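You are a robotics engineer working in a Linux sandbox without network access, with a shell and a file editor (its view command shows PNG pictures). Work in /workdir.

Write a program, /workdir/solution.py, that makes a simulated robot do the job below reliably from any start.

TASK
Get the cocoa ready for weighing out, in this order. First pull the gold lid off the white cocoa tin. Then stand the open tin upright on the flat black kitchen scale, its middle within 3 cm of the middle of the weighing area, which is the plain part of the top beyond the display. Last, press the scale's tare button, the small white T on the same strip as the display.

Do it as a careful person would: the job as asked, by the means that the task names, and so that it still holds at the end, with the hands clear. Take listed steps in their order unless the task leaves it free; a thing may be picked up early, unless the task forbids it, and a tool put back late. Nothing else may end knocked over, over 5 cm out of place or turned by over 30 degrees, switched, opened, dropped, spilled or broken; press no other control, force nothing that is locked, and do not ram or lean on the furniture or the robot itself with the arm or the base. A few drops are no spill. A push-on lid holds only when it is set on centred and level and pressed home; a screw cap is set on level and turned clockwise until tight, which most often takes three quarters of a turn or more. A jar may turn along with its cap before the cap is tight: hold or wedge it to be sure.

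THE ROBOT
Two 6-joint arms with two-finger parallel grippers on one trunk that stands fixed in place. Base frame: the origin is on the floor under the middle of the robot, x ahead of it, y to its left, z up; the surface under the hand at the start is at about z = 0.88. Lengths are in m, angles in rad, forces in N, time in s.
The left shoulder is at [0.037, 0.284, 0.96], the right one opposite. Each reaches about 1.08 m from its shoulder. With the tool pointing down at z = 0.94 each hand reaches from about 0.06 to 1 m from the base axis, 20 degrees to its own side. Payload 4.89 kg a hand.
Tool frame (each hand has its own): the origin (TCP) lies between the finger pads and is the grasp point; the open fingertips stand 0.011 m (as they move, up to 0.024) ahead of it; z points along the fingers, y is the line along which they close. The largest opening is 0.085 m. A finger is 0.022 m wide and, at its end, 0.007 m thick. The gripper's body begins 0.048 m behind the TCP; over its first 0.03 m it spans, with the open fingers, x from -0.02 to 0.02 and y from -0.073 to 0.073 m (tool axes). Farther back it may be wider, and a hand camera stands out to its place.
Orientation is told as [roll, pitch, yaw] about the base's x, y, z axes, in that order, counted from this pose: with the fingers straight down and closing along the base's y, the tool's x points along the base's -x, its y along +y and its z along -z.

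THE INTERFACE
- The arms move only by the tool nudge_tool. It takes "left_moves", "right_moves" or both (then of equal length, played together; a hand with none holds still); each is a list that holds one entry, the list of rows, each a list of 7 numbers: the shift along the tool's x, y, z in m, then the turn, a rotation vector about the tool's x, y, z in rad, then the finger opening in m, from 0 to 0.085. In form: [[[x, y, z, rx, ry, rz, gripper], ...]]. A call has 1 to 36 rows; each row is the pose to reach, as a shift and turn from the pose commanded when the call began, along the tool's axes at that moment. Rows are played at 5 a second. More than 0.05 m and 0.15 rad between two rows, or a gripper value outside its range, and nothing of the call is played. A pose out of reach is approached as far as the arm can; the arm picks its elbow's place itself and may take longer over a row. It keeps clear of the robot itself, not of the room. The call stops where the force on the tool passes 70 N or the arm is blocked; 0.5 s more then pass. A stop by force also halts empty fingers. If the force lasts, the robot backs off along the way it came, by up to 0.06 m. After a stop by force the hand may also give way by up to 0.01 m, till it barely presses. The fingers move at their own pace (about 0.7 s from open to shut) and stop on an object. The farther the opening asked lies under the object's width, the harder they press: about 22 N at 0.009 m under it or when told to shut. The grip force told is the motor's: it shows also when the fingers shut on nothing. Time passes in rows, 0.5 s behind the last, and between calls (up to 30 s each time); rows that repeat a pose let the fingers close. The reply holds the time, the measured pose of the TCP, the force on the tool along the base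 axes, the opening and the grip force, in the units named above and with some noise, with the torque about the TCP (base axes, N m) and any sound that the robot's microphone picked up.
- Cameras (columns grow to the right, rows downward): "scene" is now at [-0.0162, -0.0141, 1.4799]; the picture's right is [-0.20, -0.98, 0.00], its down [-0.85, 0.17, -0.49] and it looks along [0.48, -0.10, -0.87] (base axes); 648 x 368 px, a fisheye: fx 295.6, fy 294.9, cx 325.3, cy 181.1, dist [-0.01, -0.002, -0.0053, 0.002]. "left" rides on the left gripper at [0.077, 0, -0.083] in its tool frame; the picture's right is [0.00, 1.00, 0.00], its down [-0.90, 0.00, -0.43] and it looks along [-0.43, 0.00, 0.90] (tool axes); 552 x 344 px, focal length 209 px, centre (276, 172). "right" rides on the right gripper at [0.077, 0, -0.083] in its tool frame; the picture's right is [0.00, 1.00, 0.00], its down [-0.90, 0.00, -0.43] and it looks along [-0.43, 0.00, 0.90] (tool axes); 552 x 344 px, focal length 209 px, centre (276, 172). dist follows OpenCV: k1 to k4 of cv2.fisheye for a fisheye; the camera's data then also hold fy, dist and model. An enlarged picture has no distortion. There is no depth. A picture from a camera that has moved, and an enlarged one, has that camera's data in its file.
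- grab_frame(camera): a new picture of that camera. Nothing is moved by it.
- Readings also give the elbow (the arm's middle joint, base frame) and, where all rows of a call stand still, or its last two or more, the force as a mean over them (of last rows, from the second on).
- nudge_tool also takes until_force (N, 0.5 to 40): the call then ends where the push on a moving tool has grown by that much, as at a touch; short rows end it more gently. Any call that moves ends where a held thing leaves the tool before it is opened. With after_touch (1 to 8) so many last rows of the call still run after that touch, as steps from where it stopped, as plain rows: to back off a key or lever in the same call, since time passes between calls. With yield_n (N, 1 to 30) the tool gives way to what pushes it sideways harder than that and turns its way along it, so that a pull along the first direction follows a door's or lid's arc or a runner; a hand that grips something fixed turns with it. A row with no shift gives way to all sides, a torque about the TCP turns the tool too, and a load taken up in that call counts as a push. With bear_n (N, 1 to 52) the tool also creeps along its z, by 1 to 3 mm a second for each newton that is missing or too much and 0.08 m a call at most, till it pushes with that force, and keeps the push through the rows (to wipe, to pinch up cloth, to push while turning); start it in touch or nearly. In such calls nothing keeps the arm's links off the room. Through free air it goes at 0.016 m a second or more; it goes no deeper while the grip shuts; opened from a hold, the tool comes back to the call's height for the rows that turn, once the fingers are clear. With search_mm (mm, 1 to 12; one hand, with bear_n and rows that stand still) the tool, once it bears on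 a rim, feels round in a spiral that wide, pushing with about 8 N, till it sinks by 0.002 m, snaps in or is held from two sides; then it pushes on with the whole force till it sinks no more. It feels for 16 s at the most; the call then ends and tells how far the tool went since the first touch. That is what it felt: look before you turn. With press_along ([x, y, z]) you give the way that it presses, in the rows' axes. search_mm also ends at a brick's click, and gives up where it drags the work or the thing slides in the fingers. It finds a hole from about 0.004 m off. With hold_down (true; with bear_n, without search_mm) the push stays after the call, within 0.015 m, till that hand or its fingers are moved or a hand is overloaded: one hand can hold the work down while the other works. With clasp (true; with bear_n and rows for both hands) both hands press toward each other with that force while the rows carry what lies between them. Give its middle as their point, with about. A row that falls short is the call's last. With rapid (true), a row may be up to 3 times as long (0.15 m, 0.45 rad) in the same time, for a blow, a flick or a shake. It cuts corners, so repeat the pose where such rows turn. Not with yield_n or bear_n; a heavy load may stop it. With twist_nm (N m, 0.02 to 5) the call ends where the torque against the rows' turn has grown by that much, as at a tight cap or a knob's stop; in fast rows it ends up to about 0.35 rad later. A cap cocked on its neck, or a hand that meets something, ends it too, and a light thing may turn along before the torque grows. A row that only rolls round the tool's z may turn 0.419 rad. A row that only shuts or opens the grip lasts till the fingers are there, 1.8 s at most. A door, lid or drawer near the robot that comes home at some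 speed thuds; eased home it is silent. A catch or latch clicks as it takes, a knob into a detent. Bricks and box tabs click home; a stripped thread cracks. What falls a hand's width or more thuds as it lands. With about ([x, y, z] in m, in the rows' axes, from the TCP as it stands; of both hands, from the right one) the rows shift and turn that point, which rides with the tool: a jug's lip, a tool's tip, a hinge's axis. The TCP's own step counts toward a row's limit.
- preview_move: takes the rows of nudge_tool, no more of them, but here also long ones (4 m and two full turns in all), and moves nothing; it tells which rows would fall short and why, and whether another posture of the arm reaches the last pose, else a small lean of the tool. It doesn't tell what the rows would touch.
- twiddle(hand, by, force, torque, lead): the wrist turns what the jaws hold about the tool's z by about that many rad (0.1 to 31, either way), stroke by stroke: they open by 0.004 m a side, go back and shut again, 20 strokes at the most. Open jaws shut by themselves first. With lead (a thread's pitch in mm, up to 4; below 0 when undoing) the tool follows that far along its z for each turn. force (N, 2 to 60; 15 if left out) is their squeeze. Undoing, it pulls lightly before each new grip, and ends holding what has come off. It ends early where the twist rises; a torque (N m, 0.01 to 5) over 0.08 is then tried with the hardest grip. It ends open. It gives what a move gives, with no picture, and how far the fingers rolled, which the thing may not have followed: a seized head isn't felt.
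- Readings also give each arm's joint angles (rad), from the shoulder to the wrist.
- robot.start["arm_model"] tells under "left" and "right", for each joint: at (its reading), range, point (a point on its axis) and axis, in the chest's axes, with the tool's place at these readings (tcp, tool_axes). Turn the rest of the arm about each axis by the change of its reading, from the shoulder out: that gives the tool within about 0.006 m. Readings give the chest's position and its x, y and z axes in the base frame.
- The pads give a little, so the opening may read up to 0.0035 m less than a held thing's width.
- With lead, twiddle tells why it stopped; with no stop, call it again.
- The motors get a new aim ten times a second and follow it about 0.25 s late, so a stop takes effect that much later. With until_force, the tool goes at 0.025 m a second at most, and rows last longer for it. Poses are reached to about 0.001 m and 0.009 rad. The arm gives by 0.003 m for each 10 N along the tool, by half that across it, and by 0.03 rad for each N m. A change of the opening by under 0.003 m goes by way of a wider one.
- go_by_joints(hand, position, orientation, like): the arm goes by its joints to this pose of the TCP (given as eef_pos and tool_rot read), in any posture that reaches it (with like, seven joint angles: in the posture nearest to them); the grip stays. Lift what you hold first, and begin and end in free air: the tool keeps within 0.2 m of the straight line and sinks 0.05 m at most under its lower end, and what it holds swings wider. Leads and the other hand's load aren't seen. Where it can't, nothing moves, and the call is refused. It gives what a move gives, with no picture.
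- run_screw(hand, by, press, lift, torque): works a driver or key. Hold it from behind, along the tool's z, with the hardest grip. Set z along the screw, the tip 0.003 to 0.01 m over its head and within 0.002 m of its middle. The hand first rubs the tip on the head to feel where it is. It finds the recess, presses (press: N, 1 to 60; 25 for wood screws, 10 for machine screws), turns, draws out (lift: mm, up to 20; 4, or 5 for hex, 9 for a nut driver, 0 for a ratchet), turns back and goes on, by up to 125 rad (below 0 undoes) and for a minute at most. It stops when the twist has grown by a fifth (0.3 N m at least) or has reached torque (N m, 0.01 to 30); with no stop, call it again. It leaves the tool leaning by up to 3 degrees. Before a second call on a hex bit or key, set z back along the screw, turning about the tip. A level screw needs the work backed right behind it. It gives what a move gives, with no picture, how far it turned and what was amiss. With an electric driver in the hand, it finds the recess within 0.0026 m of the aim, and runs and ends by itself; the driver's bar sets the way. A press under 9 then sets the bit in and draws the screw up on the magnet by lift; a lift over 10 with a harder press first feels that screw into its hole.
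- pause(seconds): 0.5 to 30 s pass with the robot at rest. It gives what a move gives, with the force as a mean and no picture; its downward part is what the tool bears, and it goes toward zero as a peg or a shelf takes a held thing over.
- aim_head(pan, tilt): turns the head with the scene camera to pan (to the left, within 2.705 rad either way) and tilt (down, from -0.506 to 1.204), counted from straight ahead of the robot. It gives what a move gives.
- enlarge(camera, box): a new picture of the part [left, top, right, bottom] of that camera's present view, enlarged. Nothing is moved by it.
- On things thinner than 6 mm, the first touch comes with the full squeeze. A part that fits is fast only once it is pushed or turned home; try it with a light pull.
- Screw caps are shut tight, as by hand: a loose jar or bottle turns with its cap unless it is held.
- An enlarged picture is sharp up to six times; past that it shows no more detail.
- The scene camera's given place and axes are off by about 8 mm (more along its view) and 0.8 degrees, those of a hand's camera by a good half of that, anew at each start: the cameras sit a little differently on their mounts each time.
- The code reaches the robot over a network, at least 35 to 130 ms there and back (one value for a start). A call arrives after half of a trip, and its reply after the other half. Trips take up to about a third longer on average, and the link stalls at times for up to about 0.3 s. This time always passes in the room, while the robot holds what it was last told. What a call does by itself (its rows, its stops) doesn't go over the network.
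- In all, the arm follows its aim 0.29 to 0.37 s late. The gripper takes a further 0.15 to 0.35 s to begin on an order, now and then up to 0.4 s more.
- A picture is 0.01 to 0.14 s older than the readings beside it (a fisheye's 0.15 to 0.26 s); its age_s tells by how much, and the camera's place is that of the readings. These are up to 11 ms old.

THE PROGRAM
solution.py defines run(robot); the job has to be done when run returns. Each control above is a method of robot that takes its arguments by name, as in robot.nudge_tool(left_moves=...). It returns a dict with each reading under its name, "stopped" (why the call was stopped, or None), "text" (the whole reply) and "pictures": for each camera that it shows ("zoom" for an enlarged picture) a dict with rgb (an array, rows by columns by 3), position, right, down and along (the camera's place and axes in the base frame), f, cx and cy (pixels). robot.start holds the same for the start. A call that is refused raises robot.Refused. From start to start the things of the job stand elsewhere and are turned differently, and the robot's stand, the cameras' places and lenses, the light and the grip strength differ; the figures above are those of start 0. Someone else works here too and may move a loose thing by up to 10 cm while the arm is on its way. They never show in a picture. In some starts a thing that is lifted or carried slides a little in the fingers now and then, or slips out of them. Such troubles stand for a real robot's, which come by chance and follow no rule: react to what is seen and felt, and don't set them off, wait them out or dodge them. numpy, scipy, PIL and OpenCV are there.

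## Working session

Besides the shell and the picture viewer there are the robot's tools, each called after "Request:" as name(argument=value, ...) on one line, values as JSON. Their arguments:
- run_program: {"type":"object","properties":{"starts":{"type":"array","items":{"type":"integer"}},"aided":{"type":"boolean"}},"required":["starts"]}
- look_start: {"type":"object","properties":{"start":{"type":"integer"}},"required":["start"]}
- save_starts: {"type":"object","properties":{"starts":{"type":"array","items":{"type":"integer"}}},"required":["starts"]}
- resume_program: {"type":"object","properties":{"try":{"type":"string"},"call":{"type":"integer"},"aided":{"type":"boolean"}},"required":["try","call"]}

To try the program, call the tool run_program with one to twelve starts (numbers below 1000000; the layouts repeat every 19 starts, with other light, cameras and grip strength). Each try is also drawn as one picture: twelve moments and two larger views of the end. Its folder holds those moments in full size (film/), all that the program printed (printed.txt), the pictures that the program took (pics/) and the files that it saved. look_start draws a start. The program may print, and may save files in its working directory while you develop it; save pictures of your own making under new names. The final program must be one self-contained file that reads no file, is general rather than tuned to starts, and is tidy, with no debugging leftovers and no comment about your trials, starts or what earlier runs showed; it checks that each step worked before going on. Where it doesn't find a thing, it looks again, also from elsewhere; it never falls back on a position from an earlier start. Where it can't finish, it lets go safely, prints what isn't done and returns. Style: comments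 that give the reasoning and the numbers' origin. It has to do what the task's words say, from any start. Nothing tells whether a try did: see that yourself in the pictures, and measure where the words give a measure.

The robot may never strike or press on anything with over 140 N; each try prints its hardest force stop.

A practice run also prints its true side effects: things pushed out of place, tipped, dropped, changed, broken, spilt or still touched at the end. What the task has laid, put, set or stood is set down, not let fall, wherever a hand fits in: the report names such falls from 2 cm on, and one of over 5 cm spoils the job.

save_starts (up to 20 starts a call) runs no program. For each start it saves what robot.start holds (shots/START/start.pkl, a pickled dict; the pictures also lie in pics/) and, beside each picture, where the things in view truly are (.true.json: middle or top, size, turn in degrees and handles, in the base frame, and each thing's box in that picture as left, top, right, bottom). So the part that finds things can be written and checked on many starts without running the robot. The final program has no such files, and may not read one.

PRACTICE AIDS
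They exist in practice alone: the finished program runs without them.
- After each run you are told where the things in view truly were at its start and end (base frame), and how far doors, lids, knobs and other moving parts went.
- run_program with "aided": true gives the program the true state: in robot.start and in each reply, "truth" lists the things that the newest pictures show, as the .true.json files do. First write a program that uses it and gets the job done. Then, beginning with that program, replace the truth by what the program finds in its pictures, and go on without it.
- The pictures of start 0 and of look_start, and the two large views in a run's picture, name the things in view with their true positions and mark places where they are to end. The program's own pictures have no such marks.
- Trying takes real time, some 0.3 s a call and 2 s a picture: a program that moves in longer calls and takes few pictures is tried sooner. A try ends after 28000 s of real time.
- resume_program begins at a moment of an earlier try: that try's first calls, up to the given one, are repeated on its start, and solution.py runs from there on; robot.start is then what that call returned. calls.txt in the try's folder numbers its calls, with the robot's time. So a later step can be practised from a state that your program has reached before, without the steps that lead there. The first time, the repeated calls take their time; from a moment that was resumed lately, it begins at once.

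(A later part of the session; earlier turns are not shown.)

```bash
cd /workdir; df -h . | tail -1; cat > dev/collect.py <<'EOF'
import numpy as np, cv2, pickle
from scipy.spatial.transform import Rotation as Rot
R0=np.diag([-1.,1.,-1.]); Z=np.array([0,0,1.])
def rpy2R(r): return Rot.from_euler('xyz',r).as_matrix()@R0
def R2rpy(R): return Rot.from_matrix(R@R0).as_euler('xyz')
def toolR(az,down):
    z=np.array([np.cos(az)*np.cos(down),np.sin(az)*np.cos(down),-np.sin(down)])
    y=np.array([np.sin(az),-np.cos(az),0.])
    return np.column_stack([np.cross(y,z),y,z])
def run(robot):
    log=open('log.txt','w'); shots=[]
    def P(*a): print(*a,file=log,flush=True)
    S={'last':robot.start,'g':{'left':.085,'right':.085}}; T={}
    def pose(h): return np.array(S['last'][h+'_eef_pos']),rpy2R(S['last'][h+'_tool_rot'])
    def note(h,l):
        S['last']=l
        ex=[x for x in l['text'].split('\n') if not x.startswith(('left_','right_','chest','head','time')) and 'joints allow' not in x]
        P(' ',h[0],'t',l['time'],l[h+'_eef_pos'],'F',l[h+'_ft_force'],'gap',l[h+'_finger_gap'],'gf',l[h+'_gripper_force'],ex or '')
    def move(h,p=None,R=None,g=None,step=0.04,hold=2,**kw):
        p0,Ra=pose(h); p=p0 if p is None else np.array(p,float); R=Ra if R is None else R
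        if g is not None: S['g'][h]=g
        d=Ra.T@(p-p0); rv=Rot.from_matrix(Ra.T@R).as_rotvec()
        n=min(34,max(1,int(np.ceil(max(np.linalg.norm(d)/step,np.linalg.norm(rv)/0.13)))))
        rows=[list(map(float,[*(d*k/n),*(rv*k/n),S['g'][h]])) for k in range(1,n+1)]
        l=robot.nudge_tool(**{h+'_moves':[rows+[rows[-1]]*hold]},**kw); note(h,l)
        if np.linalg.norm(pose(h)[0]-p)>0.003 and not l['stopped']: P('   OFF',np.round(pose(h)[0]-p,4))
        if l['stopped'] and 'until_force' not in kw:
            P('   STOP'); look('left','stop'); look('right','stop'); look('scene','stop'); raise StopIteration
        return l
    def look(cam,tag='',box=None):
        r=robot.grab_frame(camera=cam) if box is None else robot.enlarge(camera=cam,box=box)
        for t in r['truth']: T[t['name']]=t
        pic=dict(next(iter(r['pictures'].values()))); pic['rgb']=cv2.imencode('.png',pic['rgb'])[1]
        shots.append(dict(tag=tag,cam=cam,pic=pic,truth=dict(T),left=pose('left'),right=pose('right')))
        P('LOOK',tag,cam,[(T[n].get('centre'),T[n].get('tilt')) for n in('cocoa tin','lid','kitchen scale') if n in T])
    tinp=lambda:np.array(T['cocoa tin']['centre'][:2]+[0])
    try:
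        robot.aim_head(pan=0.0,tilt=0.8)
        move('right',[0.5,-0.3,1.17]); move('left',[0.5,0.36,1.2])
        look('scene','first')
        note('left',robot.go_by_joints(hand='left',position=[0.56,0.36,1.13],orientation=list(R2rpy(toolR(-0.1,0.14))),like=[-0.2,-0.2,0,2.1,0.2,-1.2,0]))
        P(S['last']['left_joint angles'])
        look('scene','parked')
        tin=tinp()
        az=np.clip(np.arctan2(tin[1]-0.42,tin[0]-0.06)+0.35,-0.75,-0.33)
        RL=toolR(az,0.14); u=np.array([np.cos(az),np.sin(az),0])
        RR=rpy2R([0,0,az+np.pi])
        for yaw,off,z in((0,0.06,1.19),((az+np.pi)/2,-0.02,1.10),(az+np.pi,0.06,1.09)):
            R=rpy2R([0,0,yaw]); move('right',tinp()-off*R[:,0]+z*Z,R); look('right','cal')
        move('right',tinp()+0.04*u+1.13*Z,RR); look('right','watch')
        move('left',tinp()-0.11*u+1.07*Z,RL); look('right','staged')
        move('left',tinp()-0.08*u+0.94*Z,RL); look('right','pre'); look('left','pre')
        l=move('left',tinp()+0.94*Z,RL,step=0.015,until_force=4); look('right','around')
        move('left',g=0.0,hold=1); look('right','held')
        tin=tinp()
        move('right',tin+0.036*u+1.03*Z,RR)
        move('right',tin+0.036*u+1.006*Z,RR,step=0.01,until_force=5)
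        move('right',tin+0.019*u+1.006*Z,RR,step=0.01)
        move('right',g=0.0,hold=1); look('left','gripped')
        move('right',pose('right')[0]+0.03*Z,step=0.003); look('left','pulled')
        spot=np.array([T['kitchen scale pan']['top'][0]-0.27,tin[1]-0.17,0])
        move('right',spot+0.019*u+1.036*Z,step=0.025); look('right','lid carried')
        move('right',spot+0.019*u+0.91*Z,step=0.025)
        move('right',spot+0.019*u+0.885*Z,step=0.004,until_force=3)
        move('right',g=0.085,hold=1)
        move('right',pose('right')[0]+0.02*u+0.003*Z)
        move('right',pose('right')[0]+0.2*Z); look('right','lid down'); look('left','open')
        R=rpy2R([0,0,0])
        pan=np.array(T['kitchen scale pan']['top'])
        move('right',[pan[0]-0.12,pan[1]-0.16,1.10],R); look('right','scale'); look('scene','scale')
        move('right',[pan[0]-0.1,pan[1]-0.24,1.12],R)
        pan=np.array(T['kitchen scale pan']['top'])
        move('left',pose('left')[0]+0.035*Z,step=0.01,hold=3); look('left','lifted')
        R2=toolR(-0.35,0.14); u2=np.array([np.cos(-0.35),np.sin(-0.35),0])
        move('left',[pan[0]-0.2,pan[1],0.975],R2,step=0.02,hold=3); look('left','carry'); look('right','carry')
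        pan=np.array(T['kitchen scale pan']['top'])
        move('left',[pan[0],pan[1],0.975],R2,step=0.02,hold=3); look('left','over'); look('right','over')
        move('left',[pan[0],pan[1],0.945],R2,step=0.003,until_force=4)
        move('left',g=0.085,hold=1)
        move('left',pose('left')[0]-0.1*u2,step=0.015); look('left','placed')
        move('left',pose('left')[0]-0.12*u2+[0,0.1,0.08]); look('right','placed far')
        btn=np.array(T['kitchen scale tare button']['centre'])*[1,1,0]
        move('right',btn+[-0.02,-0.03,1.05],R); look('right','placed'); look('right','placed zoom',[176,60,426,216])
        move('right',btn+0.99*Z,R,g=0.0); look('right','over button')
        move('right',btn+0.935*Z,R)
        move('right',btn+0.91*Z,R,step=0.003,until_force=6)
        move('right',btn+0.99*Z,R); look('right','pressed')
        move('right',btn+[-0.1,-0.1,1.1],R)
    except StopIteration: pass
    finally: pickle.dump(shots,open('shots.pkl','wb'))
EOF
cp dev/collect.py solution.py
```

```text
/dev/vda        252G  1.5G   80G   2% /
```

Request:
run_program(starts=[1,2,3,4,5,6,7,8,9,10,11,15], aided=true)

```text
start 1: the program ran to its end; ended at 97 s after 67 calls; force stops 0; side effects: none; picture: runs/008_start1/film.png
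truly, at the start (base frame, m): cocoa tin middle [0.559, -0.157, 0.943], turned -1.0 degrees; kitchen scale pan top [0.818, 0.135, 0.898], turned -90.0 degrees; kitchen scale tare button middle [0.714, 0.08, 0.899], slid to -0.0 (shut 0.0, open 0.002); lid middle [0.559, -0.157, 1.0], turned -1.0 degrees; mug middle [0.78, -0.3, 0.927], turned 180.0 degrees; used plate middle [0.77, -0.125, 0.89], turned -90.0 degrees; microwave power dial middle [0.791, 0.326, 1.074], turned to 180.0 degrees (shut 0.0, open 180.0)
truly, at the end (base frame, m): cocoa tin middle [0.818, 0.134, 0.961], turned 8.0 degrees; kitchen scale pan top [0.818, 0.135, 0.898], turned -90.0 degrees; kitchen scale tare button middle [0.714, 0.08, 0.899], slid to -0.0 (shut 0.0, open 0.002); microwave power dial middle [0.791, 0.326, 1.074], turned to 180.0 degrees (shut 0.0, open 180.0); microwave timer dial middle [0.791, 0.326, 0.977], turned to 0.0 degrees (shut 0.0, open 300.0); tea towel middle [0.613, 0.47, 0.883], its own corners [[0.499, 0.303, 0.881], [0.504, 0.305, 0.883], [0.503, 0.311, 0.884], [0.503, 0.316, 0.886]], 27% lying open; crumb middle [0.574, 0.154, 0.882], turned 20.0 degrees; crumb middle [0.614, 0.137, 0.882], turned 83.0 degrees; used plate middle [0.77, -0.125, 0.89], turned -90.0 degrees; kitchen scale middle [0.8, 0.135, 0.889], turned -90.0 degrees; microwave door middle [0.818, 0.556, 1.021], turned to 0.0 degrees (shut 0.0, open 100.0); used cup middle [0.895, -0.005, 0.92], turned 70.0 degrees; top drawer middle [0.662, -0.149, 0.761], slid to 0.0 (shut 0.0, open 0.475); lid middle [0.547, -0.329, 0.889], turned -1.0 degrees; mug middle [0.78, -0.3, 0.927], turned 180.0 degrees; teapot lid middle [0.975, -0.194, 1.009], turned -90.0 degrees
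truly, parts that move: kitchen scale tare button slides from 0 (shut) to 2 (open) mm: -0 at the start, -0 to 1.5 on the way, -0 at the end; microwave power dial turns from 0 (shut) to 180 (open) degrees: 180 at the start, 180 to 180 on the way, 180 at the end; microwave timer dial turns from 0 (shut) to 300 (open) degrees: 0 at the start, 0 to 0 on the way, 0 at the end; microwave door turns from 0 (shut) to 100 (open) degrees: 0 at the start, 0 to 0 on the way, 0 at the end; top drawer slides from 0 (shut) to 475 (open) mm: 0 at the start, 0 to 0 on the way, 0 at the end; second drawer slides from 0 (shut) to 475 (open) mm: 0 at the start, 0 to 0 on the way, 0 at the end; kettle lid turns from 0 (shut) to 82 (open) degrees: -0 at the start, -0 to -0 on the way, -0 at the end; kettle switch turns from 0 (shut) to 14 (open) degrees: 0 at the start, 0 to 0 on the way, 0 at the end

start 2: the program ran to its end; ended at 92 s after 67 calls; force stops 0; side effects: none; picture: runs/008_start2/film.png
truly, at the start (base frame, m): cocoa tin middle [0.492, -0.164, 0.943], turned -58.0 degrees; kitchen scale pan top [0.768, 0.135, 0.898], turned -90.0 degrees; kitchen scale tare button middle [0.664, 0.08, 0.899], slid to -0.0 (shut 0.0, open 0.002); lid middle [0.492, -0.164, 1.0], turned -58.0 degrees; microwave power dial middle [0.741, 0.326, 1.074], turned to 180.0 degrees (shut 0.0, open 180.0); microwave timer dial middle [0.741, 0.326, 0.977], turned to 0.0 degrees (shut 0.0, open 300.0); mug middle [0.73, -0.3, 0.927], turned 180.0 degrees; used plate middle [0.72, -0.125, 0.89], turned -90.0 degrees; tea towel middle [0.563, 0.47, 0.883], its own corners [[0.449, 0.303, 0.881], [0.454, 0.305, 0.883], [0.453, 0.311, 0.884], [0.453, 0.316, 0.886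]], 27% lying open; kitchen scale middle [0.75, 0.135, 0.889], turned -90.0 degrees; worn sponge middle [0.832, -0.315, 0.892]; top drawer middle [0.612, -0.149, 0.761], slid to 0.0 (shut 0.0, open 0.475); dish brush middle [0.778, -0.405, 0.9], turned 0.0 degrees
truly, at the end (base frame, m): cocoa tin middle [0.768, 0.135, 0.961], turned -45.0 degrees; kitchen scale pan top [0.768, 0.135, 0.898], turned -90.0 degrees; kitchen scale tare button middle [0.664, 0.08, 0.899], slid to -0.0 (shut 0.0, open 0.002); microwave power dial middle [0.741, 0.326, 1.074], turned to 180.0 degrees (shut 0.0, open 180.0); microwave timer dial middle [0.741, 0.326, 0.977], turned to 0.0 degrees (shut 0.0, open 300.0); tea towel middle [0.563, 0.47, 0.883], its own corners [[0.449, 0.303, 0.881], [0.454, 0.305, 0.883], [0.453, 0.311, 0.884], [0.453, 0.316, 0.886]], 27% lying open; crumb middle [0.524, 0.154, 0.882], turned 20.0 degrees; crumb middle [0.564, 0.137, 0.882], turned 83.0 degrees; used plate middle [0.72, -0.125, 0.89], turned -90.0 degrees; kitchen scale middle [0.75, 0.135, 0.889], turned -90.0 degrees; microwave door middle [0.768, 0.556, 1.021], turned to 0.0 degrees (shut 0.0, open 100.0); used cup middle [0.845, -0.005, 0.92], turned 70.0 degrees; top drawer middle [0.612, -0.149, 0.761], slid to 0.0 (shut 0.0, open 0.475); mug middle [0.73, -0.3, 0.927], turned 180.0 degrees; lid middle [0.498, -0.334, 0.889], turned -58.0 degrees; teapot lid middle [0.925, -0.194, 1.009], turned -90.0 degrees
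truly, parts that move: kitchen scale tare button slides from 0 (shut) to 2 (open) mm: -0 at the start, -0 to 1.5 on the way, -0 at the end; microwave power dial turns from 0 (shut) to 180 (open) degrees: 180 at the start, 180 to 180 on the way, 180 at the end; microwave timer dial turns from 0 (shut) to 300 (open) degrees: 0 at the start, 0 to 0 on the way, 0 at the end; top drawer slides from 0 (shut) to 475 (open) mm: 0 at the start, 0 to 0 on the way, 0 at the end; microwave door turns from 0 (shut) to 100 (open) degrees: 0 at the start, 0 to 0 on the way, 0 at the end; dial turns from 0 (shut) to 355 (open) degrees: 0 at the start, 0 to 0 on the way, 0 at the end; second drawer slides from 0 (shut) to 475 (open) mm: 0 at the start, 0 to 0 on the way, 0 at the end; kettle lid turns from 0 (shut) to 82 (open) degrees: -0 at the start, -0 to -0 on the way, -0 at the end

start 3: the program ran to its end; ended at 88 s after 67 calls; force stops 0; side effects: none; picture: runs/008_start3/film.png
truly, at the start (base frame, m): cocoa tin middle [0.493, 0.092, 0.943], turned -151.0 degrees; kitchen scale pan top [0.818, 0.185, 0.898], turned -90.0 degrees; kitchen scale tare button middle [0.714, 0.13, 0.899], slid to -0.0 (shut 0.0, open 0.002); lid middle [0.493, 0.092, 1.0], turned -151.0 degrees; microwave power dial middle [0.79, 0.376, 1.074], turned to 180.0 degrees (shut 0.0, open 180.0); used plate middle [0.77, -0.075, 0.89], turned -90.0 degrees; mug middle [0.78, -0.25, 0.927], turned 180.0 degrees; microwave timer dial middle [0.79, 0.376, 0.977], turned to 0.0 degrees (shut 0.0, open 300.0); tea towel middle [0.613, 0.52, 0.883], its own corners [[0.499, 0.353, 0.881], [0.504, 0.355, 0.883], [0.503, 0.362, 0.884], [0.503, 0.366, 0.886]], 27% lying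 open; top drawer middle [0.662, -0.099, 0.761], slid to 0.0 (shut 0.0, open 0.475); worn sponge middle [0.882, -0.265, 0.892]; used cup middle [0.895, 0.045, 0.92], turned 70.0 degrees
truly, at the end (base frame, m): cocoa tin middle [0.817, 0.183, 0.961], turned -150.0 degrees; kitchen scale pan top [0.818, 0.185, 0.898], turned -90.0 degrees; kitchen scale tare button middle [0.714, 0.13, 0.899], slid to -0.0 (shut 0.0, open 0.002); microwave power dial middle [0.79, 0.376, 1.074], turned to 180.0 degrees (shut 0.0, open 180.0); microwave timer dial middle [0.79, 0.376, 0.977], turned to 0.0 degrees (shut 0.0, open 300.0); crumb middle [0.583, 0.222, 0.883], turned -4.0 degrees; tea towel middle [0.613, 0.52, 0.883], its own corners [[0.499, 0.353, 0.881], [0.504, 0.355, 0.883], [0.503, 0.362, 0.884], [0.503, 0.366, 0.886]], 27% lying open; crumb middle [0.574, 0.204, 0.882], turned 20.0 degrees; crumb middle [0.614, 0.187, 0.882], turned 83.0 degrees; crumb middle [0.582, 0.189, 0.883], turned -66.0 degrees; lid middle [0.547, -0.076, 0.889], turned -151.0 degrees; used plate middle [0.77, -0.075, 0.89], turned -90.0 degrees; kitchen scale middle [0.8, 0.185, 0.889], turned -90.0 degrees; microwave door middle [0.818, 0.606, 1.021], turned to 0.0 degrees (shut 0.0, open 100.0); used cup middle [0.895, 0.045, 0.92], turned 70.0 degrees; top drawer middle [0.662, -0.099, 0.761], slid to 0.0 (shut 0.0, open 0.475)
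truly, parts that move: kitchen scale tare button slides from 0 (shut) to 2 (open) mm: -0 at the start, -0 to 1.6 on the way, -0 at the end; microwave power dial turns from 0 (shut) to 180 (open) degrees: 180 at the start, 180 to 180 on the way, 180 at the end; microwave timer dial turns from 0 (shut) to 300 (open) degrees: 0 at the start, 0 to 0 on the way, 0 at the end; top drawer slides from 0 (shut) to 475 (open) mm: 0 at the start, 0 to 0 on the way, 0 at the end; microwave door turns from 0 (shut) to 100 (open) degrees: 0 at the start, 0 to 0 on the way, 0 at the end; second drawer slides from 0 (shut) to 475 (open) mm: 0 at the start, 0 to 0 on the way, 0 at the end; kettle lid turns from 0 (shut) to 82 (open) degrees: -0 at the start, -0 to -0 on the way, -0 at the end; kettle switch turns from 0 (shut) to 14 (open) degrees: 0 at the start, 0 to 0 on the way, 0 at the end

start 4: the program ran to its end; ended at 91 s after 67 calls; force stops 0; side effects: none; picture: runs/008_start4/film.png
truly, at the start (base frame, m): cocoa tin middle [0.483, 0.021, 0.943], turned -92.0 degrees; kitchen scale pan top [0.718, 0.185, 0.898], turned -90.0 degrees; kitchen scale tare button middle [0.614, 0.13, 0.899], slid to -0.0 (shut 0.0, open 0.002); microwave power dial middle [0.691, 0.376, 1.074], turned to 180.0 degrees (shut 0.0, open 180.0); microwave timer dial middle [0.691, 0.376, 0.977], turned to 0.0 degrees (shut 0.0, open 300.0); lid middle [0.483, 0.021, 1.0], turned -92.0 degrees; kitchen scale middle [0.7, 0.185, 0.889], turned -90.0 degrees; tea towel middle [0.513, 0.52, 0.883], its own corners [[0.399, 0.353, 0.881], [0.404, 0.355, 0.883], [0.403, 0.361, 0.884], [0.403, 0.366, 0.886]], 27% lying open; microwave door middle [0.718, 0.606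, 1.021], turned to 0.0 degrees (shut 0.0, open 100.0); used plate middle [0.67, -0.075, 0.89], turned -90.0 degrees; mug middle [0.68, -0.25, 0.927], turned 180.0 degrees; used cup middle [0.795, 0.045, 0.92], turned 70.0 degrees; kettle lid middle [0.951, 0.114, 1.095], turned to -0.0 degrees (shut 0.0, open 82.0); kitchen timer middle [0.9, 0.55, 1.167], turned -90.0 degrees
truly, at the end (base frame, m): cocoa tin middle [0.716, 0.185, 0.961], turned -90.0 degrees; kitchen scale pan top [0.718, 0.185, 0.898], turned -90.0 degrees; kitchen scale tare button middle [0.614, 0.13, 0.899], slid to -0.0 (shut 0.0, open 0.002); microwave power dial middle [0.691, 0.376, 1.074], turned to 180.0 degrees (shut 0.0, open 180.0); crumb middle [0.486, 0.258, 0.883], turned -75.0 degrees; microwave timer dial middle [0.691, 0.376, 0.977], turned to 0.0 degrees (shut 0.0, open 300.0); crumb middle [0.483, 0.222, 0.883], turned -4.0 degrees; tea towel middle [0.513, 0.52, 0.883], its own corners [[0.399, 0.353, 0.881], [0.404, 0.355, 0.883], [0.403, 0.361, 0.884], [0.403, 0.366, 0.886]], 27% lying open; crumb middle [0.474, 0.204, 0.882], turned 20.0 degrees; crumb middle [0.482, 0.189, 0.883], turned -66.0 degrees; lid middle [0.448, -0.151, 0.889], turned -93.0 degrees; used plate middle [0.67, -0.075, 0.89], turned -90.0 degrees; kitchen scale middle [0.7, 0.185, 0.889], turned -90.0 degrees; microwave door middle [0.718, 0.606, 1.021], turned to 0.0 degrees (shut 0.0, open 100.0); used cup middle [0.795, 0.045, 0.92], turned 70.0 degrees; top drawer middle [0.562, -0.099, 0.761], slid to 0.0 (shut 0.0, open 0.475)
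truly, parts that move: kitchen scale tare button slides from 0 (shut) to 2 (open) mm: -0 at the start, -0 to 1.6 on the way, -0 at the end; microwave power dial turns from 0 (shut) to 180 (open) degrees: 180 at the start, 180 to 180 on the way, 180 at the end; microwave timer dial turns from 0 (shut) to 300 (open) degrees: 0 at the start, 0 to 0 on the way, 0 at the end; microwave door turns from 0 (shut) to 100 (open) degrees: 0 at the start, 0 to 0 on the way, 0 at the end; kettle lid turns from 0 (shut) to 82 (open) degrees: -0 at the start, -0 to -0 on the way, -0 at the end; dial turns from 0 (shut) to 355 (open) degrees: 0 at the start, 0 to 0 on the way, 0 at the end; kettle switch turns from 0 (shut) to 14 (open) degrees: 0 at the start, 0 to 0 on the way, 0 at the end; top drawer slides from 0 (shut) to 475 (open) mm: 0 at the start, 0 to 0 on the way, 0 at the end

start 5: the program ran to its end; ended at 94 s after 67 calls; force stops 0; side effects: none; picture: runs/008_start5/film.png
truly, at the start (base frame, m): cocoa tin middle [0.474, -0.09, 0.943], turned -23.0 degrees; kitchen scale pan top [0.768, 0.185, 0.898], turned -90.0 degrees; kitchen scale tare button middle [0.664, 0.13, 0.899], slid to -0.0 (shut 0.0, open 0.002); lid middle [0.474, -0.09, 1.0], turned -23.0 degrees; microwave power dial middle [0.741, 0.376, 1.074], turned to 180.0 degrees (shut 0.0, open 180.0); microwave timer dial middle [0.741, 0.376, 0.977], turned to 0.0 degrees (shut 0.0, open 300.0)
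truly, at the end (base frame, m): cocoa tin middle [0.768, 0.185, 0.961], turned -9.0 degrees; kitchen scale pan top [0.768, 0.185, 0.898], turned -90.0 degrees; kitchen scale tare button middle [0.664, 0.13, 0.899], slid to -0.0 (shut 0.0, open 0.002); microwave power dial middle [0.741, 0.376, 1.074], turned to 180.0 degrees (shut 0.0, open 180.0); microwave timer dial middle [0.741, 0.376, 0.977], turned to 0.0 degrees (shut 0.0, open 300.0); tea towel middle [0.563, 0.52, 0.883], its own corners [[0.449, 0.353, 0.881], [0.454, 0.355, 0.883], [0.453, 0.361, 0.884], [0.453, 0.366, 0.886]], 27% lying open; crumb middle [0.524, 0.204, 0.882], turned 20.0 degrees; crumb middle [0.564, 0.187, 0.882], turned 83.0 degrees; used plate middle [0.72, -0.075, 0.89], turned -90.0 degrees; kitchen scale middle [0.75, 0.185, 0.889], turned -90.0 degrees; microwave door middle [0.768, 0.606, 1.021], turned to 0.0 degrees (shut 0.0, open 100.0); used cup middle [0.845, 0.045, 0.92], turned 70.0 degrees; lid middle [0.495, -0.258, 0.889], turned -28.0 degrees; top drawer middle [0.612, -0.099, 0.761], slid to 0.0 (shut 0.0, open 0.475); mug middle [0.73, -0.25, 0.927], turned 180.0 degrees; kettle switch middle [0.903, 0.062, 0.918], turned to 0.0 degrees (shut 0.0, open 14.0)
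truly, parts that move: kitchen scale tare button slides from 0 (shut) to 2 (open) mm: -0 at the start, -0 to 1.5 on the way, -0 at the end; microwave power dial turns from 0 (shut) to 180 (open) degrees: 180 at the start, 180 to 180 on the way, 180 at the end; microwave timer dial turns from 0 (shut) to 300 (open) degrees: 0 at the start, 0 to 0 on the way, 0 at the end; microwave door turns from 0 (shut) to 100 (open) degrees: 0 at the start, 0 to 0 on the way, 0 at the end; dial turns from 0 (shut) to 355 (open) degrees: 0 at the start, 0 to 0 on the way, 0 at the end; top drawer slides from 0 (shut) to 475 (open) mm: 0 at the start, 0 to 0 on the way, 0 at the end; second drawer slides from 0 (shut) to 475 (open) mm: 0 at the start, 0 to 0 on the way, 0 at the end; kettle lid turns from 0 (shut) to 82 (open) degrees: -0 at the start, -0 to -0 on the way, -0 at the end

start 6: the program ran to its end; ended at 45 s after 34 calls; force stops 0; side effects: cocoa tin is still touched; picture: runs/008_start6/film.png
truly, at the start (base frame, m): cocoa tin middle [0.419, -0.096, 0.943], turned 13.0 degrees; kitchen scale pan top [0.718, 0.135, 0.898], turned -90.0 degrees; kitchen scale tare button middle [0.614, 0.08, 0.899], slid to -0.0 (shut 0.0, open 0.002); lid middle [0.419, -0.096, 1.0], turned 13.0 degrees; microwave power dial middle [0.691, 0.326, 1.074], turned to 180.0 degrees (shut 0.0, open 180.0); mug middle [0.68, -0.3, 0.927], turned 180.0 degrees; microwave timer dial middle [0.691, 0.326, 0.977], turned to 0.0 degrees (shut 0.0, open 300.0); used plate middle [0.67, -0.125, 0.89], turned -90.0 degrees; worn sponge middle [0.782, -0.315, 0.892]; dish brush middle [0.728, -0.405, 0.9], turned 0.0 degrees; tea towel middle [0.513, 0.47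, 0.883], its own corners [[0.399, 0.303, 0.881], [0.404, 0.305, 0.883], [0.403, 0.311, 0.884], [0.403, 0.316, 0.886]], 27% lying open; teapot lid middle [0.875, -0.194, 1.009], turned -90.0 degrees; microwave door middle [0.718, 0.556, 1.021], turned to 0.0 degrees (shut 0.0, open 100.0); kitchen scale middle [0.7, 0.135, 0.889], turned -90.0 degrees; top drawer middle [0.562, -0.149, 0.761], slid to 0.0 (shut 0.0, open 0.475)
truly, at the end (base frame, m): cocoa tin middle [0.419, -0.096, 0.943], turned 13.0 degrees; kitchen scale pan top [0.718, 0.135, 0.898], turned -90.0 degrees; lid middle [0.485, -0.229, 0.889], turned 12.0 degrees; top drawer middle [0.562, -0.149, 0.761], slid to 0.0 (shut 0.0, open 0.475); used plate middle [0.67, -0.125, 0.89], turned -90.0 degrees; mug middle [0.68, -0.3, 0.927], turned 180.0 degrees; second drawer middle [0.562, -0.149, 0.622], slid to 0.0 (shut 0.0, open 0.475); dish brush middle [0.728, -0.405, 0.9], turned 0.0 degrees; worn sponge middle [0.782, -0.315, 0.892]; kitchen scale middle [0.7, 0.135, 0.889], turned -90.0 degrees; used cup middle [0.795, -0.005, 0.92], turned 70.0 degrees; teapot lid middle [0.875, -0.194, 1.009], turned -90.0 degrees; teapot middle [0.875, -0.19, 0.939], turned -90.0 degrees
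truly, parts that move: kitchen scale tare button slides from 0 (shut) to 2 (open) mm: -0 at the start, -0 to -0 on the way, -0 at the end; microwave power dial turns from 0 (shut) to 180 (open) degrees: 180 at the start, 180 to 180 on the way, 180 at the end; microwave timer dial turns from 0 (shut) to 300 (open) degrees: 0 at the start, 0 to 0 on the way, 0 at the end; microwave door turns from 0 (shut) to 100 (open) degrees: 0 at the start, 0 to 0 on the way, 0 at the end; top drawer slides from 0 (shut) to 475 (open) mm: 0 at the start, 0 to 0 on the way, 0 at the end; dial turns from 0 (shut) to 355 (open) degrees: 0 at the start, 0 to 0 on the way, 0 at the end; microwave turntable turns from 0 (shut) to 90 (open) degrees: 0 at the start, 0 to 0 on the way, 0 at the end; second drawer slides from 0 (shut) to 475 (open) mm: 0 at the start, 0 to 0 on the way, 0 at the end

start 7: the program ran to its end; ended at 96 s after 67 calls; force stops 0; side effects: none; picture: runs/008_start7/film.png
truly, at the start (base frame, m): cocoa tin middle [0.533, -0.113, 0.943], turned 99.0 degrees; kitchen scale pan top [0.818, 0.185, 0.898], turned -90.0 degrees; kitchen scale tare button middle [0.714, 0.13, 0.899], slid to -0.0 (shut 0.0, open 0.002); lid middle [0.533, -0.113, 1.0], turned 99.0 degrees; mug middle [0.78, -0.25, 0.927], turned 180.0 degrees; used plate middle [0.77, -0.075, 0.89], turned -90.0 degrees; microwave power dial middle [0.791, 0.376, 1.074], turned to 180.0 degrees (shut 0.0, open 180.0)
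truly, at the end (base frame, m): cocoa tin middle [0.818, 0.186, 0.961], turned 106.0 degrees; kitchen scale pan top [0.818, 0.185, 0.898], turned -90.0 degrees; kitchen scale tare button middle [0.714, 0.13, 0.899], slid to -0.0 (shut 0.0, open 0.002); microwave power dial middle [0.791, 0.376, 1.074], turned to 180.0 degrees (shut 0.0, open 180.0); microwave timer dial middle [0.791, 0.376, 0.977], turned to 0.0 degrees (shut 0.0, open 300.0); tea towel middle [0.613, 0.52, 0.883], its own corners [[0.499, 0.353, 0.881], [0.504, 0.355, 0.883], [0.503, 0.361, 0.884], [0.503, 0.366, 0.886]], 27% lying open; crumb middle [0.614, 0.187, 0.882], turned 83.0 degrees; used plate middle [0.77, -0.075, 0.89], turned -90.0 degrees; kitchen scale middle [0.8, 0.185, 0.889], turned -90.0 degrees; microwave door middle [0.818, 0.606, 1.021], turned to 0.0 degrees (shut 0.0, open 100.0); used cup middle [0.895, 0.045, 0.92], turned 70.0 degrees; top drawer middle [0.662, -0.099, 0.761], slid to 0.0 (shut 0.0, open 0.475); mug middle [0.78, -0.25, 0.927], turned 180.0 degrees; lid middle [0.545, -0.281, 0.889], turned 104.0 degrees; teapot lid middle [0.975, -0.144, 1.009], turned -90.0 degrees; teapot middle [0.975, -0.14, 0.939], turned -90.0 degrees
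truly, parts that move: kitchen scale tare button slides from 0 (shut) to 2 (open) mm: -0 at the start, -0 to 1.5 on the way, -0 at the end; microwave power dial turns from 0 (shut) to 180 (open) degrees: 180 at the start, 180 to 180 on the way, 180 at the end; microwave timer dial turns from 0 (shut) to 300 (open) degrees: 0 at the start, 0 to 0 on the way, 0 at the end; microwave door turns from 0 (shut) to 100 (open) degrees: 0 at the start, 0 to 0 on the way, 0 at the end; top drawer slides from 0 (shut) to 475 (open) mm: 0 at the start, 0 to 0 on the way, 0 at the end; second drawer slides from 0 (shut) to 475 (open) mm: 0 at the start, 0 to 0 on the way, 0 at the end; kettle lid turns from 0 (shut) to 82 (open) degrees: -0 at the start, -0 to -0 on the way, -0 at the end; kettle switch turns from 0 (shut) to 14 (open) degrees: 0 at the start, 0 to 0 on the way, 0 at the end

start 8: the program ran to its end; ended at 42 s after 32 calls; force stops 0; side effects: cocoa tin is still touched; cocoa tin/cap is still touched; picture: runs/008_start8/film.png
truly, at the start (base frame, m): cocoa tin middle [0.43, -0.073, 0.943], turned 136.0 degrees; kitchen scale pan top [0.768, 0.085, 0.898], turned -90.0 degrees; kitchen scale tare button middle [0.664, 0.03, 0.899], slid to -0.0 (shut 0.0, open 0.002); lid middle [0.43, -0.073, 1.0], turned 136.0 degrees; microwave power dial middle [0.74, 0.276, 1.074], turned to 180.0 degrees (shut 0.0, open 180.0); microwave timer dial middle [0.74, 0.276, 0.977], turned to 0.0 degrees (shut 0.0, open 300.0); used plate middle [0.72, -0.175, 0.89], turned -90.0 degrees
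truly, at the end (base frame, m): cocoa tin middle [0.431, -0.072, 0.943], turned 136.0 degrees; kitchen scale pan top [0.768, 0.085, 0.898], turned -90.0 degrees; kitchen scale tare button middle [0.664, 0.03, 0.899], slid to -0.0 (shut 0.0, open 0.002); lid middle [0.385, -0.037, 0.997], turned 138.0 degrees; crumb middle [0.542, 0.057, 0.882], turned 77.0 degrees; crumb middle [0.532, 0.089, 0.883], turned -66.0 degrees; crumb middle [0.524, 0.104, 0.882], turned 20.0 degrees; crumb middle [0.544, 0.108, 0.883], turned -23.0 degrees; crumb middle [0.533, 0.122, 0.883], turned -4.0 degrees; top drawer middle [0.612, -0.199, 0.761], slid to 0.0 (shut 0.0, open 0.475); used plate middle [0.72, -0.175, 0.89], turned -90.0 degrees; kitchen scale middle [0.75, 0.085, 0.889], turned -90.0 degrees; second drawer middle [0.612, -0.199, 0.622], slid to 0.0 (shut 0.0, open 0.475); used cup middle [0.845, -0.055, 0.92], turned 70.0 degrees
truly, parts that move: kitchen scale tare button slides from 0 (shut) to 2 (open) mm: -0 at the start, -0 to -0 on the way, -0 at the end; microwave power dial turns from 0 (shut) to 180 (open) degrees: 180 at the start, 180 to 180 on the way, 180 at the end; microwave timer dial turns from 0 (shut) to 300 (open) degrees: 0 at the start, 0 to 0 on the way, 0 at the end; top drawer slides from 0 (shut) to 475 (open) mm: 0 at the start, 0 to 0 on the way, 0 at the end; microwave door turns from 0 (shut) to 100 (open) degrees: 0 at the start, 0 to 0 on the way, 0 at the end; dial turns from 0 (shut) to 355 (open) degrees: 0 at the start, 0 to 0 on the way, 0 at the end; microwave turntable turns from 0 (shut) to 90 (open) degrees: 0 at the start, 0 to 0 on the way, 0 at the end; second drawer slides from 0 (shut) to 475 (open) mm: 0 at the start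, 0 to 0 on the way, 0 at the end

start 9: the program ran to its end; ended at 94 s after 67 calls; force stops 0; side effects: none; picture: runs/008_start9/film.png
truly, at the start (base frame, m): cocoa tin middle [0.45, 0.038, 0.943], turned 90.0 degrees; kitchen scale pan top [0.768, 0.185, 0.898], turned -90.0 degrees; kitchen scale tare button middle [0.664, 0.13, 0.899], slid to -0.0 (shut 0.0, open 0.002); lid middle [0.45, 0.038, 1.0], turned 90.0 degrees; microwave power dial middle [0.74, 0.376, 1.074], turned to 180.0 degrees (shut 0.0, open 180.0); microwave timer dial middle [0.74, 0.376, 0.977], turned to 0.0 degrees (shut 0.0, open 300.0); kitchen scale middle [0.75, 0.185, 0.889], turned -90.0 degrees; tea towel middle [0.563, 0.52, 0.883], its own corners [[0.449, 0.353, 0.881], [0.454, 0.355, 0.883], [0.453, 0.362, 0.884], [0.453, 0.366, 0.886]], 27% lying open
truly, at the end (base frame, m): cocoa tin middle [0.768, 0.185, 0.961], turned 98.0 degrees; kitchen scale pan top [0.768, 0.185, 0.898], turned -90.0 degrees; kitchen scale tare button middle [0.664, 0.13, 0.899], slid to -0.0 (shut 0.0, open 0.002); microwave power dial middle [0.74, 0.376, 1.074], turned to 180.0 degrees (shut 0.0, open 180.0); microwave timer dial middle [0.74, 0.376, 0.977], turned to 0.0 degrees (shut 0.0, open 300.0); tea towel middle [0.563, 0.52, 0.883], its own corners [[0.449, 0.353, 0.881], [0.454, 0.355, 0.883], [0.453, 0.362, 0.884], [0.453, 0.366, 0.886]], 27% lying open; crumb middle [0.524, 0.204, 0.882], turned 20.0 degrees; crumb middle [0.564, 0.187, 0.882], turned 83.0 degrees; lid middle [0.495, -0.129, 0.889], turned 89.0 degrees; used plate middle [0.72, -0.075, 0.89], turned -90.0 degrees; kitchen scale middle [0.75, 0.185, 0.889], turned -90.0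 degrees; microwave door middle [0.768, 0.606, 1.021], turned to 0.0 degrees (shut 0.0, open 100.0); used cup middle [0.845, 0.045, 0.92], turned 70.0 degrees; top drawer middle [0.612, -0.099, 0.761], slid to 0.0 (shut 0.0, open 0.475); mug middle [0.73, -0.25, 0.927], turned 180.0 degrees; kettle switch middle [0.903, 0.063, 0.918], turned to 0.0 degrees (shut 0.0, open 14.0)
truly, parts that move: kitchen scale tare button slides from 0 (shut) to 2 (open) mm: -0 at the start, -0 to 1.5 on the way, -0 at the end; microwave power dial turns from 0 (shut) to 180 (open) degrees: 180 at the start, 180 to 180 on the way, 180 at the end; microwave timer dial turns from 0 (shut) to 300 (open) degrees: 0 at the start, 0 to 0 on the way, 0 at the end; microwave door turns from 0 (shut) to 100 (open) degrees: 0 at the start, 0 to 0 on the way, 0 at the end; dial turns from 0 (shut) to 355 (open) degrees: 0 at the start, 0 to 0 on the way, 0 at the end; top drawer slides from 0 (shut) to 475 (open) mm: 0 at the start, 0 to 0 on the way, 0 at the end; second drawer slides from 0 (shut) to 475 (open) mm: 0 at the start, 0 to 0 on the way, 0 at the end; kettle lid turns from 0 (shut) to 82 (open) degrees: -0 at the start, -0 to -0 on the way, -0 at the end

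start 10: the program ran to its end; ended at 92 s after 67 calls; force stops 0; side effects: none; picture: runs/008_start10/film.png
truly, at the start (base frame, m): cocoa tin middle [0.553, -0.067, 0.943], turned -3.0 degrees; kitchen scale pan top [0.818, 0.085, 0.898], turned -90.0 degrees; lid middle [0.553, -0.067, 1.0], turned -3.0 degrees; microwave timer dial middle [0.79, 0.276, 0.977], turned to 0.0 degrees (shut 0.0, open 300.0); tea towel middle [0.613, 0.42, 0.883], its own corners [[0.499, 0.253, 0.881], [0.504, 0.255, 0.883], [0.503, 0.261, 0.884], [0.503, 0.266, 0.886]], 27% lying open; kitchen scale middle [0.8, 0.085, 0.889], turned -90.0 degrees; microwave door middle [0.818, 0.506, 1.021], turned to 0.0 degrees (shut 0.0, open 100.0)
truly, at the end (base frame, m): cocoa tin middle [0.819, 0.085, 0.961], turned 2.0 degrees; kitchen scale pan top [0.818, 0.085, 0.898], turned -90.0 degrees; kitchen scale tare button middle [0.714, 0.03, 0.899], slid to -0.0 (shut 0.0, open 0.002); microwave power dial middle [0.79, 0.276, 1.074], turned to 180.0 degrees (shut 0.0, open 180.0); microwave timer dial middle [0.79, 0.276, 0.977], turned to 0.0 degrees (shut 0.0, open 300.0); tea towel middle [0.613, 0.42, 0.883], its own corners [[0.499, 0.253, 0.881], [0.504, 0.255, 0.883], [0.503, 0.261, 0.884], [0.503, 0.266, 0.886]], 27% lying open; crumb middle [0.574, 0.104, 0.882], turned 20.0 degrees; crumb middle [0.614, 0.087, 0.882], turned 83.0 degrees; lid middle [0.548, -0.236, 0.889], turned -2.0 degrees; used plate middle [0.77, -0.175, 0.89], turned -90.0 degrees; kitchen scale middle [0.8, 0.085, 0.889], turned -90.0 degrees; microwave door middle [0.818, 0.506, 1.021], turned to 0.0 degrees (shut 0.0, open 100.0); used cup middle [0.895, -0.055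, 0.92], turned 70.0 degrees; top drawer middle [0.662, -0.199, 0.761], slid to 0.0 (shut 0.0, open 0.475); mug middle [0.78, -0.35, 0.927], turned 180.0 degrees; kettle switch middle [0.953, -0.038, 0.918], turned to 0.0 degrees (shut 0.0, open 14.0)
truly, parts that move: microwave timer dial turns from 0 (shut) to 300 (open) degrees: 0 at the start, 0 to 0 on the way, 0 at the end; microwave door turns from 0 (shut) to 100 (open) degrees: 0 at the start, 0 to 0 on the way, 0 at the end; microwave power dial turns from 0 (shut) to 180 (open) degrees: 180 at the start, 180 to 180 on the way, 180 at the end; kettle switch turns from 0 (shut) to 14 (open) degrees: 0 at the start, 0 to 0 on the way, 0 at the end; kitchen scale tare button slides from 0 (shut) to 2 (open) mm: -0 at the start, -0 to 1.5 on the way, -0 at the end; top drawer slides from 0 (shut) to 475 (open) mm: 0 at the start, 0 to 0 on the way, 0 at the end; second drawer slides from 0 (shut) to 475 (open) mm: 0 at the start, 0 to 0 on the way, 0 at the end; kettle lid turns from 0 (shut) to 82 (open) degrees: -0 at the start, -0 to -0 on the way, -0 at the end

start 11: the program ran to its end; ended at 94 s after 67 calls; force stops 0; side effects: none; picture: runs/008_start11/film.png
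truly, at the start (base frame, m): cocoa tin middle [0.534, 0.056, 0.943], turned 72.0 degrees; kitchen scale pan top [0.768, 0.185, 0.898], turned -90.0 degrees; kitchen scale tare button middle [0.664, 0.13, 0.899], slid to -0.0 (shut 0.0, open 0.002); microwave power dial middle [0.74, 0.376, 1.074], turned to 180.0 degrees (shut 0.0, open 180.0); microwave timer dial middle [0.74, 0.376, 0.977], turned to 0.0 degrees (shut 0.0, open 300.0); tea towel middle [0.563, 0.52, 0.883], its own corners [[0.449, 0.353, 0.881], [0.454, 0.355, 0.883], [0.453, 0.362, 0.884], [0.453, 0.366, 0.886]], 27% lying open; lid middle [0.534, 0.056, 1.0], turned 72.0 degrees; microwave door middle [0.768, 0.606, 1.021], turned to 0.0 degrees (shut 0.0, open 100.0); kitchen scale middle [0.75, 0.185, 0.889], turned -90.0 degrees
truly, at the end (base frame, m): cocoa tin middle [0.768, 0.185, 0.961], turned 71.0 degrees; kitchen scale pan top [0.768, 0.185, 0.898], turned -90.0 degrees; kitchen scale tare button middle [0.664, 0.13, 0.899], slid to -0.0 (shut 0.0, open 0.002); microwave power dial middle [0.74, 0.376, 1.074], turned to 180.0 degrees (shut 0.0, open 180.0); microwave timer dial middle [0.74, 0.376, 0.977], turned to 0.0 degrees (shut 0.0, open 300.0); tea towel middle [0.563, 0.52, 0.883], its own corners [[0.449, 0.353, 0.881], [0.454, 0.355, 0.883], [0.453, 0.362, 0.884], [0.453, 0.366, 0.886]], 27% lying open; crumb middle [0.524, 0.204, 0.882], turned 20.0 degrees; crumb middle [0.564, 0.187, 0.882], turned 83.0 degrees; lid middle [0.496, -0.113, 0.889], turned 70.0 degrees; used plate middle [0.72, -0.075, 0.89], turned -90.0 degrees; kitchen scale middle [0.75, 0.185, 0.889], turned -90.0 degrees; microwave door middle [0.768, 0.606, 1.021], turned to 0.0 degrees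 (shut 0.0, open 100.0); used cup middle [0.845, 0.045, 0.92], turned 70.0 degrees; top drawer middle [0.612, -0.099, 0.761], slid to 0.0 (shut 0.0, open 0.475); mug middle [0.73, -0.25, 0.927], turned 180.0 degrees; kettle switch middle [0.903, 0.063, 0.918], turned to 0.0 degrees (shut 0.0, open 14.0)
truly, parts that move: kitchen scale tare button slides from 0 (shut) to 2 (open) mm: -0 at the start, -0 to 1.5 on the way, -0 at the end; microwave power dial turns from 0 (shut) to 180 (open) degrees: 180 at the start, 180 to 180 on the way, 180 at the end; microwave timer dial turns from 0 (shut) to 300 (open) degrees: 0 at the start, 0 to 0 on the way, 0 at the end; microwave door turns from 0 (shut) to 100 (open) degrees: 0 at the start, 0 to 0 on the way, 0 at the end; dial turns from 0 (shut) to 355 (open) degrees: 0 at the start, 0 to 0 on the way, 0 at the end; kettle lid turns from 0 (shut) to 82 (open) degrees: -0 at the start, -0 to -0 on the way, -0 at the end; kettle switch turns from 0 (shut) to 14 (open) degrees: 0 at the start, 0 to 0 on the way, 0 at the end; top drawer slides from 0 (shut) to 475 (open) mm: 0 at the start, 0 to 0 on the way, 0 at the end

start 15: the program ran to its end; ended at 93 s after 67 calls; force stops 0; side effects: none; picture: runs/008_start15/film.png
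truly, at the start (base frame, m): cocoa tin middle [0.404, -0.173, 0.943], turned -83.0 degrees; kitchen scale pan top [0.718, 0.085, 0.898], turned -90.0 degrees; kitchen scale tare button middle [0.614, 0.03, 0.899], slid to -0.0 (shut 0.0, open 0.002); microwave power dial middle [0.69, 0.276, 1.074], turned to 180.0 degrees (shut 0.0, open 180.0); microwave timer dial middle [0.69, 0.276, 0.977], turned to 0.0 degrees (shut 0.0, open 300.0); lid middle [0.404, -0.173, 1.0], turned -83.0 degrees; microwave door middle [0.718, 0.506, 1.021], turned to 0.0 degrees (shut 0.0, open 100.0); crumb middle [0.474, 0.104, 0.882], turned 20.0 degrees; kitchen scale middle [0.7, 0.085, 0.889], turned -90.0 degrees; tea towel middle [0.513, 0.42, 0.883], its own corners [[0.399, 0.253, 0.881], [0.404, 0.255, 0.883], [0.403, 0.261, 0.884], [0.403, 0.266, 0.886]], 27% lying open; mug middle [0.68, -0.35, 0.927], turned 180.0 degrees; used plate middle [0.67, -0.175, 0.89], turned -90.0 degrees; kitchen timer middle [0.9, 0.45, 1.167], turned -90.0 degrees; dial middle [0.9, 0.45, 1.198], turned to 0.0 degrees (shut 0.0, open 355.0); teapot lid middle [0.875, -0.244, 1.009], turned -90.0 degrees; worn sponge middle [0.782, -0.365, 0.892]
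truly, at the end (base frame, m): cocoa tin middle [0.717, 0.085, 0.961], turned -64.0 degrees; kitchen scale pan top [0.718, 0.085, 0.898], turned -90.0 degrees; kitchen scale tare button middle [0.614, 0.03, 0.899], slid to -0.0 (shut 0.0, open 0.002); microwave power dial middle [0.69, 0.276, 1.074], turned to 180.0 degrees (shut 0.0, open 180.0); microwave timer dial middle [0.69, 0.276, 0.977], turned to 0.0 degrees (shut 0.0, open 300.0); tea towel middle [0.513, 0.42, 0.883], its own corners [[0.399, 0.253, 0.881], [0.404, 0.255, 0.883], [0.403, 0.261, 0.884], [0.403, 0.266, 0.886]], 27% lying open; crumb middle [0.474, 0.104, 0.882], turned 20.0 degrees; crumb middle [0.514, 0.087, 0.882], turned 83.0 degrees; used plate middle [0.67, -0.175, 0.89], turned -90.0 degrees; kitchen scale middle [0.7, 0.085, 0.889], turned -90.0 degrees; microwave door middle [0.718, 0.506, 1.021], turned to 0.0 degrees (shut 0.0, open 100.0); used cup middle [0.795, -0.055, 0.92], turned 70.0 degrees; lid middle [0.447, -0.343, 0.889], turned -84.0 degrees; top drawer middle [0.562, -0.199, 0.761], slid to 0.0 (shut 0.0, open 0.475); mug middle [0.68, -0.35, 0.927], turned 180.0 degrees; teapot lid middle [0.875, -0.244, 1.009], turned -90.0 degrees
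truly, parts that move: kitchen scale tare button slides from 0 (shut) to 2 (open) mm: -0 at the start, -0 to 1.5 on the way, -0 at the end; microwave power dial turns from 0 (shut) to 180 (open) degrees: 180 at the start, 180 to 180 on the way, 180 at the end; microwave timer dial turns from 0 (shut) to 300 (open) degrees: 0 at the start, 0 to 0 on the way, 0 at the end; microwave door turns from 0 (shut) to 100 (open) degrees: 0 at the start, 0 to 0 on the way, 0 at the end; dial turns from 0 (shut) to 355 (open) degrees: 0 at the start, 0 to 0 on the way, 0 at the end; microwave turntable turns from 0 (shut) to 90 (open) degrees: 0 at the start, 0 to 0 on the way, 0 at the end; top drawer slides from 0 (shut) to 475 (open) mm: 0 at the start, 0 to 0 on the way, 0 at the end; second drawer slides from 0 (shut) to 475 (open) mm: 0 at the start, 0 to 0 on the way, 0 at the end
```

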